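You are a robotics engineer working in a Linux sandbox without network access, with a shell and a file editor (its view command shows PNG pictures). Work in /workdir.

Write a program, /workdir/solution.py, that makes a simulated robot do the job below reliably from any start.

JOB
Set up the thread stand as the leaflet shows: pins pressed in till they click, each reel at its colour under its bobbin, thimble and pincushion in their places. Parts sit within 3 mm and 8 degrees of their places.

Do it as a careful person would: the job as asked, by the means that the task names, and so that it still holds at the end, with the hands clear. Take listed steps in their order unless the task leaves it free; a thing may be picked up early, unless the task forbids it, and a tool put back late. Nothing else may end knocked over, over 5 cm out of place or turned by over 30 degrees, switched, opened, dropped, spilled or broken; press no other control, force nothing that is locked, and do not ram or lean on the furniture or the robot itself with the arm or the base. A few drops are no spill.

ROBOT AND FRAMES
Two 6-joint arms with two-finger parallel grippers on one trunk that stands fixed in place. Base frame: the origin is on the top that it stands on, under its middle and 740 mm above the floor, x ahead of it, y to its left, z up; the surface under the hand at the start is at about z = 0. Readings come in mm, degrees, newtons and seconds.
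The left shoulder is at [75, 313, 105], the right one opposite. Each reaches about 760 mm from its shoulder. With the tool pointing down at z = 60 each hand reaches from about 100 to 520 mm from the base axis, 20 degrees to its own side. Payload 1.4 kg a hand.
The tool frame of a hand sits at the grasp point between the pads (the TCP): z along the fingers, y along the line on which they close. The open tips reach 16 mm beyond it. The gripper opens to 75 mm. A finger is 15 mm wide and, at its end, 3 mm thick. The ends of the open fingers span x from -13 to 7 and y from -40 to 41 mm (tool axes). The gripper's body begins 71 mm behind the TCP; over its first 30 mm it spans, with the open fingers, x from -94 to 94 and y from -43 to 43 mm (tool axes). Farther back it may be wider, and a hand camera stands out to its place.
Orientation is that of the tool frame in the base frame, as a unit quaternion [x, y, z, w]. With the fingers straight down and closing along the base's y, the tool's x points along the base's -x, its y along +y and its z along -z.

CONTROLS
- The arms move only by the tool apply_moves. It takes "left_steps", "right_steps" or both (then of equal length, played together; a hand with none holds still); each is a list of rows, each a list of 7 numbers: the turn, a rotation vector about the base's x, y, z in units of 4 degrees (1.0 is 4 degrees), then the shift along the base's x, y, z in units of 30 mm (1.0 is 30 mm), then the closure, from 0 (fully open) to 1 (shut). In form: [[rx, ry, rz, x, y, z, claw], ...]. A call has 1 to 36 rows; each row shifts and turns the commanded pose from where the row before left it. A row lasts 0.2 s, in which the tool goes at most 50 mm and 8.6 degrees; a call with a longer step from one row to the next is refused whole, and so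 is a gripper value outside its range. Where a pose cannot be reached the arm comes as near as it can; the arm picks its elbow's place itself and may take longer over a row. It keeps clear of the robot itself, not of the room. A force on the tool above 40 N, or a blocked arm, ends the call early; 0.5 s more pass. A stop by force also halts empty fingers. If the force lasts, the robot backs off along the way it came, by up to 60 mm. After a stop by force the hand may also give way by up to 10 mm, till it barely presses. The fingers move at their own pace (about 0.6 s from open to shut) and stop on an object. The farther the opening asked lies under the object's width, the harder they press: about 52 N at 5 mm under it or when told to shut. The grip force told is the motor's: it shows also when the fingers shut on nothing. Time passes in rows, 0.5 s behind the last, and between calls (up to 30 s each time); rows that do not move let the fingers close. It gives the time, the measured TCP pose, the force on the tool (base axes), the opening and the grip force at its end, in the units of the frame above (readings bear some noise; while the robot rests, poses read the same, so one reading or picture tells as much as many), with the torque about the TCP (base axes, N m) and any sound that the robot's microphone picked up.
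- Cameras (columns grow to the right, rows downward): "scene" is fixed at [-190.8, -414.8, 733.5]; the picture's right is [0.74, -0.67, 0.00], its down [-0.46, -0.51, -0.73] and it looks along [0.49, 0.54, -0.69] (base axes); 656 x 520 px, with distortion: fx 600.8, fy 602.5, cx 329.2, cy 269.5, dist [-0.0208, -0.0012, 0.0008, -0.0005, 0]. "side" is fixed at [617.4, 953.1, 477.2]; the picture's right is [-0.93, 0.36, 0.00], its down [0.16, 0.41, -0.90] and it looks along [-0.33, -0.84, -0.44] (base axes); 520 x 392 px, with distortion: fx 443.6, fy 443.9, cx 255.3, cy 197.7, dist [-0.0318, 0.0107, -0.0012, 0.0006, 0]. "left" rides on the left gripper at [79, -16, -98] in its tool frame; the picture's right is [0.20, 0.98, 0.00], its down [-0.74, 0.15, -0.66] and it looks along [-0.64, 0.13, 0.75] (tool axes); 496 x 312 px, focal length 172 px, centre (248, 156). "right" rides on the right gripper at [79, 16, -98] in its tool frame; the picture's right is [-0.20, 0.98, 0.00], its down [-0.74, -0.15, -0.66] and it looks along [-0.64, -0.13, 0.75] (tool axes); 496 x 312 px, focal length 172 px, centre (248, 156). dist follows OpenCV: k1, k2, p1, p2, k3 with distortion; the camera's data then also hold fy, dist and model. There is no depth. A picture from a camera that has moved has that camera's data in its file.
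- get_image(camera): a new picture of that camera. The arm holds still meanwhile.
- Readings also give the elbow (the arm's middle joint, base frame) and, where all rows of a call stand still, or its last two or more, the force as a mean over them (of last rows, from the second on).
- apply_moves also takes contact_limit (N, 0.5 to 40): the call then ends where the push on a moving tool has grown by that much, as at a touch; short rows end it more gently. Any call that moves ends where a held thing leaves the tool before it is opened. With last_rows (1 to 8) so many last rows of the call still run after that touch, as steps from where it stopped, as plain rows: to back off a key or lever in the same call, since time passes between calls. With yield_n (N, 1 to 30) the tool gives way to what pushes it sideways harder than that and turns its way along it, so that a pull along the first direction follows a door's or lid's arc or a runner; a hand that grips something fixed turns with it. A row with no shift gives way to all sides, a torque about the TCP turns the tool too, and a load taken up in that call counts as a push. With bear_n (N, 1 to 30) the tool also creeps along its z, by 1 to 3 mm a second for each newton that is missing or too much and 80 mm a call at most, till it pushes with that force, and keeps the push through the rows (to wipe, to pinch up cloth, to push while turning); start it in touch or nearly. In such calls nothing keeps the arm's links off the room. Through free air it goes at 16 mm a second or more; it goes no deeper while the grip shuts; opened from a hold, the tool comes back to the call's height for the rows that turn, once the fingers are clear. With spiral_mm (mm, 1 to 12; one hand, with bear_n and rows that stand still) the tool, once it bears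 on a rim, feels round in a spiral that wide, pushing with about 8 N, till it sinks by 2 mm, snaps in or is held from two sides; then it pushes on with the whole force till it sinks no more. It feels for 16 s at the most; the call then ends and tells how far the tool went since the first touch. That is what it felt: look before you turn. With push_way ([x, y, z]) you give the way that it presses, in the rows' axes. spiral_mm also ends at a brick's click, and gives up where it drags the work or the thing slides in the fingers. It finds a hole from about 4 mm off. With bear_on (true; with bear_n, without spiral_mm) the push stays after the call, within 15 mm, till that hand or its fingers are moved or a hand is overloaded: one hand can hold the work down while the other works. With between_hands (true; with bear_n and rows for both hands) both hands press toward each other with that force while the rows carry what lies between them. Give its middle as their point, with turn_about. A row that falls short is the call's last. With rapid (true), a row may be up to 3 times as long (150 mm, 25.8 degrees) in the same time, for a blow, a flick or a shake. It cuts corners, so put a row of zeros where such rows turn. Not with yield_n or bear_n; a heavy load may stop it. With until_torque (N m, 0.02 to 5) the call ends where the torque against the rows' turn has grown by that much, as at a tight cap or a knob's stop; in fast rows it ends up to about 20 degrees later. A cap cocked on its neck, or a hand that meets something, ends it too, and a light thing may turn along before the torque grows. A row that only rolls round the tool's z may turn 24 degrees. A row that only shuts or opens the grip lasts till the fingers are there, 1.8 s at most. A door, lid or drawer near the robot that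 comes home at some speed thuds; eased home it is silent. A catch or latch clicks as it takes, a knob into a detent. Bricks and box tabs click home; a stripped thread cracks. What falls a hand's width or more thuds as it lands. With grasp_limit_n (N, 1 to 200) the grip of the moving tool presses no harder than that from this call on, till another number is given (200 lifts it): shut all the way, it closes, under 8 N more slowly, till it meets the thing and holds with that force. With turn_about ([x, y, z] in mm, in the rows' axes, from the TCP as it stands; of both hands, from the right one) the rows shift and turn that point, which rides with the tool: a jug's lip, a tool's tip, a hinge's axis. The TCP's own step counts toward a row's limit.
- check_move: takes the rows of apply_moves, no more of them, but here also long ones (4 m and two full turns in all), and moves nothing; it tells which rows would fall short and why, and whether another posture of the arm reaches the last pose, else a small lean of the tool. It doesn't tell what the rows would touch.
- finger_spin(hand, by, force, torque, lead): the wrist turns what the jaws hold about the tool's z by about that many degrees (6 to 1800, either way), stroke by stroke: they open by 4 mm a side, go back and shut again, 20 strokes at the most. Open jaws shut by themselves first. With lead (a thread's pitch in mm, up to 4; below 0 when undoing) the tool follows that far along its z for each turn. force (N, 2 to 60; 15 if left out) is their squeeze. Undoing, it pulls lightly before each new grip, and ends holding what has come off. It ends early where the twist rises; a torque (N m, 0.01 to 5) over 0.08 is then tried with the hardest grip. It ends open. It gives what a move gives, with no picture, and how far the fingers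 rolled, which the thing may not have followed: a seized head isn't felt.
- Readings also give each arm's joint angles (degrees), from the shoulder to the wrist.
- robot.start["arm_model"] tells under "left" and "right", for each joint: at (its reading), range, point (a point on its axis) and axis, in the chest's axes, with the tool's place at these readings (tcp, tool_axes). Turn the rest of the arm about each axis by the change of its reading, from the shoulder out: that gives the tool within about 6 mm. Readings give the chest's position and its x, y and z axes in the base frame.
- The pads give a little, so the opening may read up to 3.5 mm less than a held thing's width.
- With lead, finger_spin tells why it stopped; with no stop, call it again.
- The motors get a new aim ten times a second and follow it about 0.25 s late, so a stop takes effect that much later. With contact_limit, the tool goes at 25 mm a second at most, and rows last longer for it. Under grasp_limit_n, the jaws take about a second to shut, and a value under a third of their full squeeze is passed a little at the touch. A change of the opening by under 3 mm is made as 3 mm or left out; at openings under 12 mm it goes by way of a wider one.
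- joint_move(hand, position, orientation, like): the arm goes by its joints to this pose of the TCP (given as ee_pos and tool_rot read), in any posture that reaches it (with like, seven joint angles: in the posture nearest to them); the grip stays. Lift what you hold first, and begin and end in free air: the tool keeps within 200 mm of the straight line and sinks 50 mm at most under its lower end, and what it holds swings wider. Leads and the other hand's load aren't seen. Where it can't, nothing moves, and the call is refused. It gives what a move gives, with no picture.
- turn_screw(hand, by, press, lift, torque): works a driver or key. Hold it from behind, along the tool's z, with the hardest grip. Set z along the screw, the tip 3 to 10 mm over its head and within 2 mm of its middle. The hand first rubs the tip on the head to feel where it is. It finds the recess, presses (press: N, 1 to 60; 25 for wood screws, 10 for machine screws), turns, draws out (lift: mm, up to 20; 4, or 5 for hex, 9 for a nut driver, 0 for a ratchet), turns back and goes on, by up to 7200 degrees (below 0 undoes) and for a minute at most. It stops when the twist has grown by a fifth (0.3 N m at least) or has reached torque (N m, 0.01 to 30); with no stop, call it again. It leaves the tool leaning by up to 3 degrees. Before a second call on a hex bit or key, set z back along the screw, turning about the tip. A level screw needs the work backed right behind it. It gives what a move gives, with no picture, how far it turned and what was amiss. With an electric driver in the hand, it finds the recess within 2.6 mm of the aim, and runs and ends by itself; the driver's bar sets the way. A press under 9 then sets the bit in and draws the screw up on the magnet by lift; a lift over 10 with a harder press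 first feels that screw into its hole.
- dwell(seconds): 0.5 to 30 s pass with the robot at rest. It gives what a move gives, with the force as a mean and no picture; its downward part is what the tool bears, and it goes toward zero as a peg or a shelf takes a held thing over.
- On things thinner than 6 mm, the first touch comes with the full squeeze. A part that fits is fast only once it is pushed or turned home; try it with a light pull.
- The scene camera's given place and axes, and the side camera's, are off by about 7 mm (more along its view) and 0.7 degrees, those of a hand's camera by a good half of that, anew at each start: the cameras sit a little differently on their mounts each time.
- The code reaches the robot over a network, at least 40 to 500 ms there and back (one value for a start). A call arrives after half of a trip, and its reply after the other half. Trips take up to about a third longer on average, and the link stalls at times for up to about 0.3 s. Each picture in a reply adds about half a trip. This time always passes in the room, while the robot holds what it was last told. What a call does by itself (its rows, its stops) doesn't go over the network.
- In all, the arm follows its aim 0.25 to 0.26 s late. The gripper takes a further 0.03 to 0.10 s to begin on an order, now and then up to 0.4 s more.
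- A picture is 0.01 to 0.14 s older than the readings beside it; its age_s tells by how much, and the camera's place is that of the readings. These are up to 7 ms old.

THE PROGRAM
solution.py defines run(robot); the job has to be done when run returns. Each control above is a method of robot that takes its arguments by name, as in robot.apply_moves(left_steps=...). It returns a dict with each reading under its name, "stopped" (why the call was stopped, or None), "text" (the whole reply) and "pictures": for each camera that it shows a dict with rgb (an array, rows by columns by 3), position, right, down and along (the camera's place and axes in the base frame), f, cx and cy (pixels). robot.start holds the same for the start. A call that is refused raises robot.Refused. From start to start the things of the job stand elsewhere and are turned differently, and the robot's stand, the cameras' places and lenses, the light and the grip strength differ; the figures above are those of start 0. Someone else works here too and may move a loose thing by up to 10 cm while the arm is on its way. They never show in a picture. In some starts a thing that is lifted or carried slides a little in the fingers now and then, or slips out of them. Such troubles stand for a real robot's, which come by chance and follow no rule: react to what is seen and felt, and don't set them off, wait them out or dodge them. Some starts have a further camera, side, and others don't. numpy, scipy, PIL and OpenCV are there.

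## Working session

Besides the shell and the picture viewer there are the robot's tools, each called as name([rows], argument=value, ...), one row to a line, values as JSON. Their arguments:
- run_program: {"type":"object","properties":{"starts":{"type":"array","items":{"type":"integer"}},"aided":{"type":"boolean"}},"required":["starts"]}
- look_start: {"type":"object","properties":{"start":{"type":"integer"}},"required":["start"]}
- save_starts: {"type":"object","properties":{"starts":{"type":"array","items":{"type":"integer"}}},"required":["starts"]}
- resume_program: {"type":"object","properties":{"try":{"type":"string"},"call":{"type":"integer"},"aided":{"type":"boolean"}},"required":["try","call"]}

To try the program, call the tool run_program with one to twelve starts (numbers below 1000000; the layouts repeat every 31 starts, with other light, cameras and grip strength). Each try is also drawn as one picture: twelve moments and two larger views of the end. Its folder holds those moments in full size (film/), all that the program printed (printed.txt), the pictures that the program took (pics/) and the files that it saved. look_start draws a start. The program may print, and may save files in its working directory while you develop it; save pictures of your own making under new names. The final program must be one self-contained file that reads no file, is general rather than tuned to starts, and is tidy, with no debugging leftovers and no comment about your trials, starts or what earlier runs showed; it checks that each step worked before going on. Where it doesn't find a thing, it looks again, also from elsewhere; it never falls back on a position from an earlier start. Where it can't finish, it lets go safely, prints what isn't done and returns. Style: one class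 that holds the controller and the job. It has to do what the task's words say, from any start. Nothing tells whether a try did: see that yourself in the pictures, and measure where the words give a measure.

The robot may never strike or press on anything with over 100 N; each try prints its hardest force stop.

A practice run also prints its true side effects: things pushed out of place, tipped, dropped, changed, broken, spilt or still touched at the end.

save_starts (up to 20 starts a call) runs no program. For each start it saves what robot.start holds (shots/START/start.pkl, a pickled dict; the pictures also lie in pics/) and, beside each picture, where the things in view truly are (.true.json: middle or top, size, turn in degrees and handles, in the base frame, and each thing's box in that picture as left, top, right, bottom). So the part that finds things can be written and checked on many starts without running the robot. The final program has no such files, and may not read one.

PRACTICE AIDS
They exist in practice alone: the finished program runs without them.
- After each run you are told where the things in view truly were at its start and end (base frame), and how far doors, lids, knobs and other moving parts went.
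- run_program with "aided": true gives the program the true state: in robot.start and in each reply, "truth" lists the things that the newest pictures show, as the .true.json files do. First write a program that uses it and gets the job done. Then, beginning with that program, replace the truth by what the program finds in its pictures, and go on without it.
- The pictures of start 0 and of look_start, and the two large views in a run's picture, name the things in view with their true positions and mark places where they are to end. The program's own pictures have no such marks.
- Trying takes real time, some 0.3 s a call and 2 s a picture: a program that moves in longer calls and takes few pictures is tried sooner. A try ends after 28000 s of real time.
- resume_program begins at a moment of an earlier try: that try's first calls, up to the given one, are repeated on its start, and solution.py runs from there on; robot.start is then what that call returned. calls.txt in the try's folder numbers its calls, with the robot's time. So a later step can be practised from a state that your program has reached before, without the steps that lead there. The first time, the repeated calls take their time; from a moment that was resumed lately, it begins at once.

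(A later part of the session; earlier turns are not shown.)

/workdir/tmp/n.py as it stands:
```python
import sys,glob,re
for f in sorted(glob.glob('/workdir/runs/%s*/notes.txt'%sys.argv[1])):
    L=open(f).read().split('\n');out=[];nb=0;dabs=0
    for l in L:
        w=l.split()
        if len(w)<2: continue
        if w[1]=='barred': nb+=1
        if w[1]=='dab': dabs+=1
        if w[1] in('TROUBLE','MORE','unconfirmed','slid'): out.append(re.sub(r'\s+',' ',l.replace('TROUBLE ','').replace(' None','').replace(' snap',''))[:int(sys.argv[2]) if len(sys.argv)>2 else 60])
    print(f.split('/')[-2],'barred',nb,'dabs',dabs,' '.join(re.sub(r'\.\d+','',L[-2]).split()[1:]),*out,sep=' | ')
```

run_program(starts=[300,310,311,312,313,314,315,316,317,318])

```text
start 300: the program ran to its end; ended at 1204 s after 716 calls; force stops 0; side effects: none; picture: runs/049_start300/film.png
truly, at the start (base frame, mm): thread stand middle [243.0, 172.0, 24.0], turned 104.0 degrees; red cotton reel middle [461.0, 377.0, 21.0], turned -176.0 degrees; red wound bobbin middle [-14.0, -173.0, 6.0], turned -127.0 degrees; yellow cotton reel middle [294.0, 413.0, 21.0], turned 83.0 degrees; yellow wound bobbin middle [356.0, -200.0, 6.0], turned 32.0 degrees; green cotton reel middle [412.0, 526.0, 21.0], turned -164.0 degrees; green wound bobbin middle [111.0, -75.0, 6.0], turned 77.0 degrees; blue cotton reel middle [239.0, 356.0, 21.0], turned -22.0 degrees; blue wound bobbin middle [205.0, -167.0, 6.0], turned 110.0 degrees; purple cotton reel middle [325.0, 358.0, 21.0], turned -99.0 degrees; purple wound bobbin middle [222.0, -84.0, 6.0], turned -107.0 degrees; pink cotton reel middle [237.0, 573.0, 21.0], turned 50.0 degrees; pink wound bobbin middle [166.0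, -54.0, 6.0], turned -157.0 degrees; steel thimble middle [137.0, 353.0, 11.0], turned -91.0 degrees; red pincushion middle [153.0, 436.0, 19.0], turned -97.0 degrees; brass reel pin middle [321.0, -30.0, 48.0], turned -105.0 degrees
truly, at the end (base frame, mm): thread stand middle [243.0, 172.0, 24.0], turned 104.0 degrees; red cotton reel middle [301.0, 78.0, 47.0], turned 148.0 degrees; red wound bobbin middle [300.0, 79.0, 74.0], turned -36.0 degrees; yellow cotton reel middle [286.0, 142.0, 47.0], turned 31.0 degrees; yellow wound bobbin middle [286.0, 143.0, 74.0], turned 96.0 degrees; green cotton reel middle [270.0, 205.0, 47.0], turned 142.0 degrees; green wound bobbin middle [269.0, 204.0, 74.0], turned 145.0 degrees; blue cotton reel middle [230.0, 61.0, 71.0], turned -97.0 degrees; blue wound bobbin middle [229.0, 61.0, 98.0], turned 149.0 degrees; purple cotton reel middle [215.0, 124.0, 71.0], turned -155.0 degrees; purple wound bobbin middle [213.0, 124.0, 98.0], turned -82.0 degrees; pink cotton reel middle [199.0, 187.0, 71.0], turned -32.0 degrees; pink wound bobbin middle [199.0, 187.0, 98.0], turned -128.0 degrees; steel thimble middle [257.0, 275.0, 35.0], turned -160.0 degrees; red pincushion middle [184.0, 258.0, 57.0], turned -174.0 degrees; brass reel pin middle [286.0, 142.0, 49.0], turned -82.0 degrees

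start 310: the program ran to its end; ended at 1200 s after 698 calls; force stops 0; side effects: none; picture: runs/049_start310/film.png
truly, at the start (base frame, mm): thread stand middle [313.0, 216.0, 24.0], turned 174.0 degrees; red cotton reel middle [500.0, 475.0, 21.0], turned 40.0 degrees; red wound bobbin middle [24.0, -76.0, 6.0], turned -153.0 degrees; yellow cotton reel middle [248.0, 429.0, 21.0], turned 73.0 degrees; yellow wound bobbin middle [266.0, -85.0, 6.0], turned -110.0 degrees; green cotton reel middle [377.0, 500.0, 21.0], turned 87.0 degrees; green wound bobbin middle [225.0, 85.0, 6.0], turned -89.0 degrees; blue cotton reel middle [322.0, 370.0, 21.0], turned 65.0 degrees; blue wound bobbin middle [242.0, -42.0, 6.0], turned -119.0 degrees; purple cotton reel middle [411.0, 427.0, 21.0], turned 94.0 degrees; purple wound bobbin middle [88.0, 87.0, 6.0], turned 45.0 degrees; pink cotton reel middle [345.0, 582.0, 21.0], turned -160.0 degrees; pink wound bobbin middle [311.0, 87.0, 6.0], turned -68.0 degrees; steel thimble middle [145.0, 373.0, 11.0], turned -79.0 degrees; red pincushion middle [249.0, 493.0, 19.0], turned -66.0 degrees; brass reel pin middle [415.0, 26.0, 48.0], turned -106.0 degrees
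truly, at the end (base frame, mm): thread stand middle [313.0, 216.0, 24.0], turned 174.0 degrees; red cotton reel middle [421.0, 236.0, 47.0], turned 55.0 degrees; red wound bobbin middle [421.0, 235.0, 74.0], turned 21.0 degrees; yellow cotton reel middle [357.0, 244.0, 47.0], turned 103.0 degrees; yellow wound bobbin middle [356.0, 244.0, 74.0], turned -57.0 degrees; green cotton reel middle [292.0, 251.0, 47.0], turned 102.0 degrees; green wound bobbin middle [292.0, 252.0, 74.0], turned -51.0 degrees; blue cotton reel middle [413.0, 165.0, 71.0], turned 13.0 degrees; blue wound bobbin middle [412.0, 163.0, 98.0], turned -99.0 degrees; purple cotton reel middle [348.0, 170.0, 71.0], turned 49.0 degrees; purple wound bobbin middle [347.0, 171.0, 98.0], turned 104.0 degrees; pink cotton reel middle [285.0, 179.0, 71.0], turned 124.0 degrees; pink wound bobbin middle [284.0, 178.0, 98.0], turned -62.0 degrees; steel thimble middle [222.0, 265.0, 35.0], turned -118.0 degrees; red pincushion middle [213.0, 190.0, 57.0], turned -141.0 degrees; brass reel pin middle [421.0, 236.0, 50.0], turned -84.0 degrees

start 311: the program ran to its end; ended at 1317 s after 770 calls; force stops 0; side effects: none; picture: runs/049_start311/film.png
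truly, at the start (base frame, mm): thread stand middle [260.0, 124.0, 24.0], turned 17.0 degrees; red cotton reel middle [447.0, 253.0, 21.0], turned 3.0 degrees; red wound bobbin middle [221.0, -119.0, 6.0], turned -11.0 degrees; yellow cotton reel middle [391.0, 400.0, 21.0], turned -130.0 degrees; yellow wound bobbin middle [305.0, -241.0, 6.0], turned 171.0 degrees; green cotton reel middle [294.0, 431.0, 21.0], turned -147.0 degrees; green wound bobbin middle [195.0, -72.0, 6.0], turned 151.0 degrees; blue cotton reel middle [272.0, 329.0, 21.0], turned -104.0 degrees; blue wound bobbin middle [282.0, -168.0, 6.0], turned 140.0 degrees; purple cotton reel middle [384.0, 336.0, 21.0], turned 144.0 degrees; purple wound bobbin middle [110.0, -55.0, 6.0], turned -1.0 degrees; pink cotton reel middle [234.0, 550.0, 21.0], turned 18.0 degrees; pink wound bobbin middle [370.0, -17.0, 6.0], turned 14.0 degrees; steel thimble middle [309.0, 276.0, 11.0], turned 60.0 degrees; red pincushion middle [197.0, 406.0, 19.0], turned -88.0 degrees; brass reel pin middle [371.0, -135.0, 48.0], turned -58.0 degrees
truly, at the end (base frame, mm): thread stand middle [260.0, 124.0, 24.0], turned 17.0 degrees; red cotton reel middle [169.0, 62.0, 47.0], turned -57.0 degrees; red wound bobbin middle [169.0, 61.0, 74.0], turned 15.0 degrees; yellow cotton reel middle [231.0, 81.0, 47.0], turned 163.0 degrees; yellow wound bobbin middle [231.0, 80.0, 74.0], turned -135.0 degrees; green cotton reel middle [294.0, 99.0, 47.0], turned 144.0 degrees; green wound bobbin middle [293.0, 97.0, 74.0], turned 147.0 degrees; blue cotton reel middle [146.0, 132.0, 71.0], turned -179.0 degrees; blue wound bobbin middle [147.0, 132.0, 98.0], turned -176.0 degrees; purple cotton reel middle [210.0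, 151.0, 71.0], turned 92.0 degrees; purple wound bobbin middle [209.0, 152.0, 98.0], turned 26.0 degrees; pink cotton reel middle [272.0, 170.0, 71.0], turned -73.0 degrees; pink wound bobbin middle [271.0, 170.0, 98.0], turned 32.0 degrees; steel thimble middle [364.0, 117.0, 35.0], turned 9.0 degrees; red pincushion middle [342.0, 187.0, 57.0], turned -172.0 degrees; brass reel pin middle [169.0, 61.0, 50.0], turned -14.0 degrees

start 312: the program ran to its end; ended at 2153 s after 1083 calls; force stops 0; side effects: none; picture: runs/049_start312/film.png
truly, at the start (base frame, mm): thread stand middle [233.0, 72.0, 24.0], turned -4.0 degrees; red cotton reel middle [395.0, 405.0, 21.0], turned -63.0 degrees; red wound bobbin middle [158.0, -199.0, 6.0], turned 46.0 degrees; yellow cotton reel middle [233.0, 310.0, 21.0], turned -105.0 degrees; yellow wound bobbin middle [347.0, -164.0, 6.0], turned -158.0 degrees; green cotton reel middle [486.0, 486.0, 21.0], turned 14.0 degrees; green wound bobbin middle [140.0, -122.0, 6.0], turned 175.0 degrees; blue cotton reel middle [287.0, 215.0, 21.0], turned 88.0 degrees; blue wound bobbin middle [180.0, -47.0, 6.0], turned -103.0 degrees; purple cotton reel middle [393.0, 209.0, 21.0], turned 19.0 degrees; purple wound bobbin middle [96.0, -74.0, 6.0], turned -128.0 degrees; pink cotton reel middle [382.0, 323.0, 21.0], turned -177.0 degrees; pink wound bobbin middle [317.0, -108.0, 6.0], turned -166.0 degrees; steel thimble middle [181.0, 310.0, 11.0], turned -159.0 degrees; red pincushion middle [230.0, 431.0, 19.0], turned -101.0 degrees; brass reel pin middle [416.0, -103.0, 48.0], turned -98.0 degrees
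truly, at the end (base frame, mm): thread stand middle [233.0, 72.0, 24.0], turned -4.0 degrees; red cotton reel middle [126.0, 47.0, 47.0], turned -152.0 degrees; red wound bobbin middle [125.0, 48.0, 74.0], turned 33.0 degrees; yellow cotton reel middle [192.0, 42.0, 47.0], turned 172.0 degrees; yellow wound bobbin middle [191.0, 43.0, 74.0], turned -99.0 degrees; green cotton reel middle [255.0, 37.0, 47.0], turned -59.0 degrees; green wound bobbin middle [255.0, 36.0, 74.0], turned -172.0 degrees; blue cotton reel middle [132.0, 120.0, 71.0], turned 41.0 degrees; blue wound bobbin middle [132.0, 120.0, 98.0], turned -88.0 degrees; purple cotton reel middle [197.0, 116.0, 71.0], turned -19.0 degrees; purple wound bobbin middle [196.0, 116.0, 98.0], turned -94.0 degrees; pink cotton reel middle [261.0, 111.0, 71.0], turned 131.0 degrees; pink wound bobbin middle [261.0, 111.0, 98.0], turned -151.0 degrees; steel thimble middle [327.0, 26.0, 35.0], turned 167.0 degrees; red pincushion middle [275.0, 171.0, 19.0], turned 39.0 degrees; brass reel pin middle [126.0, 47.0, 50.0], turned -60.0 degrees
Not done: the pincushion: it is not to be seen

start 313: the program ran to its end; ended at 1434 s after 815 calls; force stops 0; side effects: none; picture: runs/049_start313/film.png
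truly, at the start (base frame, mm): thread stand middle [315.0, 194.0, 24.0], turned -108.0 degrees; red cotton reel middle [371.0, 437.0, 21.0], turned -91.0 degrees; red wound bobbin middle [142.0, -149.0, 6.0], turned 38.0 degrees; yellow cotton reel middle [278.0, 523.0, 21.0], turned -21.0 degrees; yellow wound bobbin middle [208.0, -199.0, 6.0], turned 53.0 degrees; green cotton reel middle [377.0, 551.0, 21.0], turned 48.0 degrees; green wound bobbin middle [188.0, -6.0, 6.0], turned 55.0 degrees; blue cotton reel middle [310.0, 413.0, 21.0], turned -49.0 degrees; blue wound bobbin middle [281.0, -93.0, 6.0], turned -14.0 degrees; purple cotton reel middle [442.0, 416.0, 21.0], turned 88.0 degrees; purple wound bobbin middle [230.0, -86.0, 6.0], turned 135.0 degrees; pink cotton reel middle [409.0, 603.0, 21.0], turned -87.0 degrees; pink wound bobbin middle [389.0, 15.0, 6.0], turned -102.0 degrees; steel thimble middle [156.0, 303.0, 11.0], turned 21.0 degrees; red pincushion middle [106.0, 464.0, 19.0], turned -88.0 degrees; brass reel pin middle [341.0, -58.0, 48.0], turned -74.0 degrees
truly, at the end (base frame, mm): thread stand middle [315.0, 194.0, 24.0], turned -108.0 degrees; red cotton reel middle [314.0, 304.0, 47.0], turned -119.0 degrees; red wound bobbin middle [314.0, 305.0, 74.0], turned 121.0 degrees; yellow cotton reel middle [295.0, 243.0, 47.0], turned -82.0 degrees; yellow wound bobbin middle [295.0, 242.0, 74.0], turned 91.0 degrees; green cotton reel middle [275.0, 180.0, 47.0], turned -17.0 degrees; green wound bobbin middle [275.0, 180.0, 74.0], turned 92.0 degrees; blue cotton reel middle [385.0, 282.0, 71.0], turned -53.0 degrees; blue wound bobbin middle [385.0, 282.0, 98.0], turned 43.0 degrees; purple cotton reel middle [365.0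, 219.0, 71.0], turned 57.0 degrees; purple wound bobbin middle [366.0, 220.0, 98.0], turned -173.0 degrees; pink cotton reel middle [345.0, 158.0, 71.0], turned -149.0 degrees; pink wound bobbin middle [346.0, 159.0, 98.0], turned -52.0 degrees; steel thimble middle [250.0, 112.0, 35.0], turned -135.0 degrees; red pincushion middle [321.0, 90.0, 57.0], turned 137.0 degrees; brass reel pin middle [315.0, 305.0, 50.0], turned -19.0 degrees

start 314: the program ran to its end; ended at 1233 s after 769 calls; force stops 0; side effects: none; picture: runs/049_start314/film.png
truly, at the start (base frame, mm): thread stand middle [264.0, 170.0, 24.0], turned 2.0 degrees; red cotton reel middle [432.0, 416.0, 21.0], turned 11.0 degrees; red wound bobbin middle [202.0, -212.0, 6.0], turned 147.0 degrees; yellow cotton reel middle [289.0, 460.0, 21.0], turned -161.0 degrees; yellow wound bobbin middle [380.0, -250.0, 6.0], turned 32.0 degrees; green cotton reel middle [440.0, 519.0, 21.0], turned -55.0 degrees; green wound bobbin middle [112.0, -141.0, 6.0], turned -46.0 degrees; blue cotton reel middle [316.0, 303.0, 21.0], turned -115.0 degrees; blue wound bobbin middle [330.0, -185.0, 6.0], turned -84.0 degrees; purple cotton reel middle [334.0, 360.0, 21.0], turned -84.0 degrees; purple wound bobbin middle [238.0, -34.0, 6.0], turned 64.0 degrees; pink cotton reel middle [193.0, 510.0, 21.0], turned 134.0 degrees; pink wound bobbin middle [207.0, -123.0, 6.0], turned -77.0 degrees; steel thimble middle [262.0, 329.0, 11.0], turned -92.0 degrees; red pincushion middle [161.0, 406.0, 19.0], turned -98.0 degrees; brass reel pin middle [355.0, -27.0, 48.0], turned -82.0 degrees
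truly, at the end (base frame, mm): thread stand middle [264.0, 170.0, 24.0], turned 2.0 degrees; red cotton reel middle [159.0, 132.0, 47.0], turned -56.0 degrees; red wound bobbin middle [160.0, 131.0, 74.0], turned -104.0 degrees; yellow cotton reel middle [225.0, 135.0, 47.0], turned 125.0 degrees; yellow wound bobbin middle [224.0, 134.0, 74.0], turned 93.0 degrees; green cotton reel middle [290.0, 138.0, 47.0], turned -130.0 degrees; green wound bobbin middle [288.0, 138.0, 74.0], turned 6.0 degrees; blue cotton reel middle [158.0, 206.0, 71.0], turned -176.0 degrees; blue wound bobbin middle [156.0, 206.0, 98.0], turned -25.0 degrees; purple cotton reel middle [222.0, 208.0, 71.0], turned -124.0 degrees; purple wound bobbin middle [222.0, 209.0, 98.0], turned 94.0 degrees; pink cotton reel middle [286.0, 211.0, 71.0], turned 59.0 degrees; pink wound bobbin middle [287.0, 212.0, 98.0], turned -29.0 degrees; steel thimble middle [363.0, 136.0, 35.0], turned -176.0 degrees; red pincushion middle [359.0, 211.0, 57.0], turned 154.0 degrees; brass reel pin middle [160.0, 132.0, 50.0], turned -59.0 degrees

start 315: the program ran to its end; ended at 1376 s after 743 calls; force stops 0; side effects: none; picture: runs/049_start315/film.png
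truly, at the start (base frame, mm): thread stand middle [364.0, 127.0, 24.0], turned -43.0 degrees; red cotton reel middle [662.0, 195.0, 21.0], turned -28.0 degrees; red wound bobbin middle [-94.0, 15.0, 6.0], turned 125.0 degrees; yellow cotton reel middle [619.0, 282.0, 21.0], turned -14.0 degrees; yellow wound bobbin middle [28.0, -73.0, 6.0], turned 91.0 degrees; green cotton reel middle [706.0, 316.0, 21.0], turned -19.0 degrees; green wound bobbin middle [136.0, 245.0, 6.0], turned 179.0 degrees; blue cotton reel middle [513.0, 217.0, 21.0], turned -101.0 degrees; blue wound bobbin middle [131.0, -38.0, 6.0], turned -152.0 degrees; purple cotton reel middle [601.0, 221.0, 21.0], turned -63.0 degrees; purple wound bobbin middle [175.0, 114.0, 6.0], turned -143.0 degrees; pink cotton reel middle [650.0, 454.0, 21.0], turned 161.0 degrees; pink wound bobbin middle [141.0, 86.0, 6.0], turned -109.0 degrees; steel thimble middle [468.0, 265.0, 11.0], turned 14.0 degrees; red pincushion middle [467.0, 454.0, 19.0], turned -107.0 degrees; brass reel pin middle [296.0, 0.0, 48.0], turned -143.0 degrees
truly, at the end (base frame, mm): thread stand middle [364.0, 127.0, 24.0], turned -43.0 degrees; red cotton reel middle [265.0, 174.0, 47.0], turned -66.0 degrees; red wound bobbin middle [263.0, 174.0, 74.0], turned -26.0 degrees; yellow cotton reel middle [312.0, 131.0, 47.0], turned -51.0 degrees; yellow wound bobbin middle [310.0, 131.0, 74.0], turned 61.0 degrees; green cotton reel middle [360.0, 86.0, 47.0], turned -33.0 degrees; green wound bobbin middle [359.0, 86.0, 74.0], turned 66.0 degrees; blue cotton reel middle [315.0, 229.0, 71.0], turned -108.0 degrees; blue wound bobbin middle [314.0, 229.0, 98.0], turned -86.0 degrees; purple cotton reel middle [363.0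, 185.0, 71.0], turned -87.0 degrees; purple wound bobbin middle [362.0, 185.0, 98.0], turned -107.0 degrees; pink cotton reel middle [410.0, 139.0, 71.0], turned -169.0 degrees; pink wound bobbin middle [409.0, 140.0, 98.0], turned -54.0 degrees; steel thimble middle [409.0, 35.0, 35.0], turned 51.0 degrees; red pincushion middle [459.0, 87.0, 57.0], turned 148.0 degrees; brass reel pin middle [311.0, 131.0, 50.0], turned -110.0 degrees

start 316: the program ran to its end; ended at 1221 s after 734 calls; force stops 0; side effects: none; picture: runs/049_start316/film.png
truly, at the start (base frame, mm): thread stand middle [256.0, 7.0, 24.0], turned -93.0 degrees; red cotton reel middle [356.0, 315.0, 21.0], turned 41.0 degrees; red wound bobbin middle [304.0, -308.0, 6.0], turned -171.0 degrees; yellow cotton reel middle [247.0, 280.0, 21.0], turned -86.0 degrees; yellow wound bobbin middle [314.0, -261.0, 6.0], turned 154.0 degrees; green cotton reel middle [468.0, 372.0, 21.0], turned -57.0 degrees; green wound bobbin middle [97.0, -23.0, 6.0], turned -43.0 degrees; blue cotton reel middle [280.0, 218.0, 21.0], turned -112.0 degrees; blue wound bobbin middle [219.0, -248.0, 6.0], turned -34.0 degrees; purple cotton reel middle [378.0, 249.0, 21.0], turned -38.0 degrees; purple wound bobbin middle [136.0, -233.0, 6.0], turned -58.0 degrees; pink cotton reel middle [330.0, 389.0, 21.0], turned 24.0 degrees; pink wound bobbin middle [296.0, -179.0, 6.0], turned 41.0 degrees; steel thimble middle [60.0, 119.0, 11.0], turned 34.0 degrees; red pincushion middle [228.0, 335.0, 19.0], turned -87.0 degrees; brass reel pin middle [373.0, -233.0, 48.0], turned -66.0 degrees
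truly, at the end (base frame, mm): thread stand middle [256.0, 7.0, 24.0], turned -93.0 degrees; red cotton reel middle [228.0, 114.0, 47.0], turned 30.0 degrees; red wound bobbin middle [228.0, 114.0, 74.0], turned -95.0 degrees; yellow cotton reel middle [224.0, 49.0, 47.0], turned -72.0 degrees; yellow wound bobbin middle [225.0, 48.0, 74.0], turned -147.0 degrees; green cotton reel middle [220.0, -15.0, 47.0], turned -77.0 degrees; green wound bobbin middle [221.0, -16.0, 74.0], turned -20.0 degrees; blue cotton reel middle [301.0, 109.0, 71.0], turned -127.0 degrees; blue wound bobbin middle [302.0, 109.0, 98.0], turned 10.0 degrees; purple cotton reel middle [298.0, 45.0, 71.0], turned -78.0 degrees; purple wound bobbin middle [297.0, 45.0, 98.0], turned 100.0 degrees; pink cotton reel middle [295.0, -20.0, 71.0], turned -14.0 degrees; pink wound bobbin middle [295.0, -20.0, 98.0], turned 87.0 degrees; steel thimble middle [212.0, -88.0, 35.0], turned 97.0 degrees; red pincushion middle [287.0, -92.0, 57.0], turned -147.0 degrees; brass reel pin middle [229.0, 114.0, 50.0], turned -13.0 degrees

start 317: the program ran to its end; ended at 1362 s after 771 calls; force stops 0; side effects: none; picture: runs/049_start317/film.png
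truly, at the start (base frame, mm): thread stand middle [282.0, 113.0, 24.0], turned 175.0 degrees; red cotton reel middle [555.0, 311.0, 21.0], turned -130.0 degrees; red wound bobbin middle [307.0, -140.0, 6.0], turned -87.0 degrees; yellow cotton reel middle [371.0, 234.0, 21.0], turned 73.0 degrees; yellow wound bobbin middle [240.0, -222.0, 6.0], turned -10.0 degrees; green cotton reel middle [348.0, 480.0, 21.0], turned 78.0 degrees; green wound bobbin middle [60.0, -121.0, 6.0], turned -14.0 degrees; blue cotton reel middle [191.0, 256.0, 21.0], turned -93.0 degrees; blue wound bobbin middle [263.0, -74.0, 6.0], turned -93.0 degrees; purple cotton reel middle [363.0, 325.0, 21.0], turned 106.0 degrees; purple wound bobbin middle [1.0, -90.0, 6.0], turned 144.0 degrees; pink cotton reel middle [401.0, 462.0, 21.0], turned -106.0 degrees; pink wound bobbin middle [229.0, -136.0, 6.0], turned -60.0 degrees; steel thimble middle [209.0, 311.0, 11.0], turned 73.0 degrees; red pincushion middle [359.0, 400.0, 19.0], turned -87.0 degrees; brass reel pin middle [384.0, -60.0, 48.0], turned -103.0 degrees
truly, at the end (base frame, mm): thread stand middle [282.0, 113.0, 24.0], turned 175.0 degrees; red cotton reel middle [390.0, 135.0, 47.0], turned 171.0 degrees; red wound bobbin middle [390.0, 136.0, 74.0], turned -74.0 degrees; yellow cotton reel middle [324.0, 142.0, 47.0], turned -11.0 degrees; yellow wound bobbin middle [324.0, 142.0, 74.0], turned -18.0 degrees; green cotton reel middle [261.0, 149.0, 47.0], turned -73.0 degrees; green wound bobbin middle [260.0, 148.0, 74.0], turned 42.0 degrees; blue cotton reel middle [383.0, 62.0, 71.0], turned 169.0 degrees; blue wound bobbin middle [382.0, 63.0, 98.0], turned -113.0 degrees; purple cotton reel middle [317.0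, 68.0, 71.0], turned 69.0 degrees; purple wound bobbin middle [316.0, 67.0, 98.0], turned 21.0 degrees; pink cotton reel middle [254.0, 75.0, 71.0], turned 178.0 degrees; pink wound bobbin middle [254.0, 76.0, 98.0], turned -36.0 degrees; steel thimble middle [190.0, 160.0, 35.0], turned -39.0 degrees; red pincushion middle [182.0, 84.0, 57.0], turned -162.0 degrees; brass reel pin middle [390.0, 136.0, 50.0], turned -77.0 degrees

start 318: the program ran to its end; ended at 1318 s after 798 calls; force stops 0; side effects: none; picture: runs/049_start318/film.png
truly, at the start (base frame, mm): thread stand middle [332.0, 60.0, 24.0], turned -1.0 degrees; red cotton reel middle [451.0, 357.0, 21.0], turned -176.0 degrees; red wound bobbin middle [60.0, -162.0, 6.0], turned -168.0 degrees; yellow cotton reel middle [386.0, 387.0, 21.0], turned 63.0 degrees; yellow wound bobbin middle [322.0, -319.0, 6.0], turned -84.0 degrees; green cotton reel middle [547.0, 443.0, 21.0], turned -112.0 degrees; green wound bobbin middle [160.0, -42.0, 6.0], turned -10.0 degrees; blue cotton reel middle [256.0, 187.0, 21.0], turned 102.0 degrees; blue wound bobbin middle [146.0, -107.0, 6.0], turned -37.0 degrees; purple cotton reel middle [349.0, 226.0, 21.0], turned 167.0 degrees; purple wound bobbin middle [123.0, -228.0, 6.0], turned -20.0 degrees; pink cotton reel middle [248.0, 430.0, 21.0], turned -105.0 degrees; pink wound bobbin middle [309.0, -64.0, 6.0], turned -153.0 degrees; steel thimble middle [300.0, 250.0, 11.0], turned -121.0 degrees; red pincushion middle [253.0, 363.0, 19.0], turned -92.0 degrees; brass reel pin middle [342.0, -132.0, 48.0], turned -102.0 degrees
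truly, at the end (base frame, mm): thread stand middle [332.0, 60.0, 24.0], turned -1.0 degrees; red cotton reel middle [227.0, 29.0, 47.0], turned 118.0 degrees; yellow cotton reel middle [290.0, 27.0, 47.0], turned -7.0 degrees; yellow wound bobbin middle [290.0, 26.0, 74.0], turned -31.0 degrees; green cotton reel middle [355.0, 27.0, 47.0], turned -173.0 degrees; green wound bobbin middle [355.0, 27.0, 74.0], turned 20.0 degrees; blue cotton reel middle [228.0, 102.0, 71.0], turned 72.0 degrees; blue wound bobbin middle [226.0, 102.0, 98.0], turned -10.0 degrees; purple cotton reel middle [292.0, 101.0, 71.0], turned 135.0 degrees; pink cotton reel middle [357.0, 101.0, 71.0], turned 180.0 degrees; pink wound bobbin middle [357.0, 101.0, 98.0], turned -132.0 degrees; steel thimble middle [427.0, 21.0, 35.0], turned 179.0 degrees; red pincushion middle [429.0, 96.0, 57.0], turned -172.0 degrees; brass reel pin middle [291.0, 27.0, 50.0], turned -83.0 degrees; brass reel pin middle [356.0, 26.0, 50.0], turned -87.0 degrees; brass reel pin middle [227.0, 102.0, 74.0], turned -63.0 degrees
```

```bash
cd /workdir && python tmp/n.py 049 200 | head -80; ls; ls tries 2>/dev/null | tail -12
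```

```text
049_start300 | barred | 0 | dabs | 21 | real 911 cpu 99 MB 218 | #304 slid [ 3.97 0.21 36.83] [-0.17 -0. -0.98] [ 4.11 0.2 40.58] [-0.17 -0. -0.99] 0.53364086 0.9714286 | #507 RuntimeError('it has been moved')
049_start310 | barred | 0 | dabs | 21 | real 915 cpu 92 MB 216 | #497 slid [-6.33 1. 22.01] [ 0.13 -0.01 -0.99] [-5.3 0.79 20.57] [ 0.14 0. -0.99] 0.27103582 0.64659524
049_start311 | barred | 0 | dabs | 23 | real 980 cpu 101 MB 231
049_start312 | barred | 1 | dabs | 20 | real 1370 cpu 158 MB 289 | #368 slid [ 6.97 0. 40.53] [-0.19 0. -0.98] [ 4.71 0.16 37.87] [-0.18 0. -0.98] 0.43978667 0.9422684 | #690 RuntimeError('it left the fingers') stopped in row 15 (left hand): the held thing left the tool; the commanded pose is now the measured one | #1070 RuntimeError('it is not to be seen') | #1070 RuntimeError('it is not to be seen') | #1070 RuntimeError('it is not to be seen') | #1070 RuntimeError('it is not to be seen') | #1070 RuntimeError('it is not to be seen') | #1070 RuntimeError('it is not to be seen') | #1070 RuntimeError('it is not to be seen') | #1070 RuntimeError('it is not to be seen') | #1070 RuntimeError('it is not to be seen') | #1070 RuntimeError('it is not to be seen') | #1077 RuntimeError('it is not to be seen') | #1077 RuntimeError('it is not to be seen') | #1077 RuntimeError('it is not to be seen') | #1077 RuntimeError('it is not to be seen') | #1077 RuntimeError('it is not to be seen') | #1077 RuntimeError('it is not to be seen') | #1077 RuntimeError('it is not to be seen') | #1077 RuntimeError('it is not to be seen') | #1077 RuntimeError('it is not to be seen') | #1077 RuntimeError('it is not to be seen') | #1077 RuntimeError('it is not to be seen') | #1077 RuntimeError('it is not to be seen') | #1077 RuntimeError('it is not to be seen')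 | #1077 RuntimeError('it is not to be seen') | #1077 RuntimeError('it is not to be seen') | #1077 RuntimeError('it is not to be seen')
049_start313 | barred | 1 | dabs | 24 | real 1027 cpu 103 MB 307 | #349 RuntimeError('it left the fingers') stopped in row 14 (left hand): the held thing left the tool; the commanded pose is now the measured onethud
049_start314 | barred | 1 | dabs | 21 | real 935 cpu 100 MB 373 | #293 RuntimeError('the left arm finds no clear way') | #409 RuntimeError('it is not where it was seen') | #729 RuntimeError('it left the fingers') stopped in row 17 (left hand): the held thing left the tool; the commanded pose is now the measured one
049_start315 | barred | 9 | dabs | 21 | real 1193 cpu 270 MB 203 | #487 RuntimeError('the left arm finds no clear way') | #531 RuntimeError('the fingers missed it')
049_start316 | barred | 0 | dabs | 23 | real 955 cpu 101 MB 212
049_start317 | barred | 0 | dabs | 23 | real 1044 cpu 102 MB 220
049_start318 | barred | 5 | dabs | 22 | real 1005 cpu 108 MB 261
fin.py
lib
mk.py
pics
runs
shots
solution.py
src
src_bak1
src_bak10
src_bak11
src_bak12
src_bak13
src_bak2
src_bak3
src_bak4
src_bak5
src_bak6
src_bak7
src_bak8
src_bak9
start0
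tmp
```

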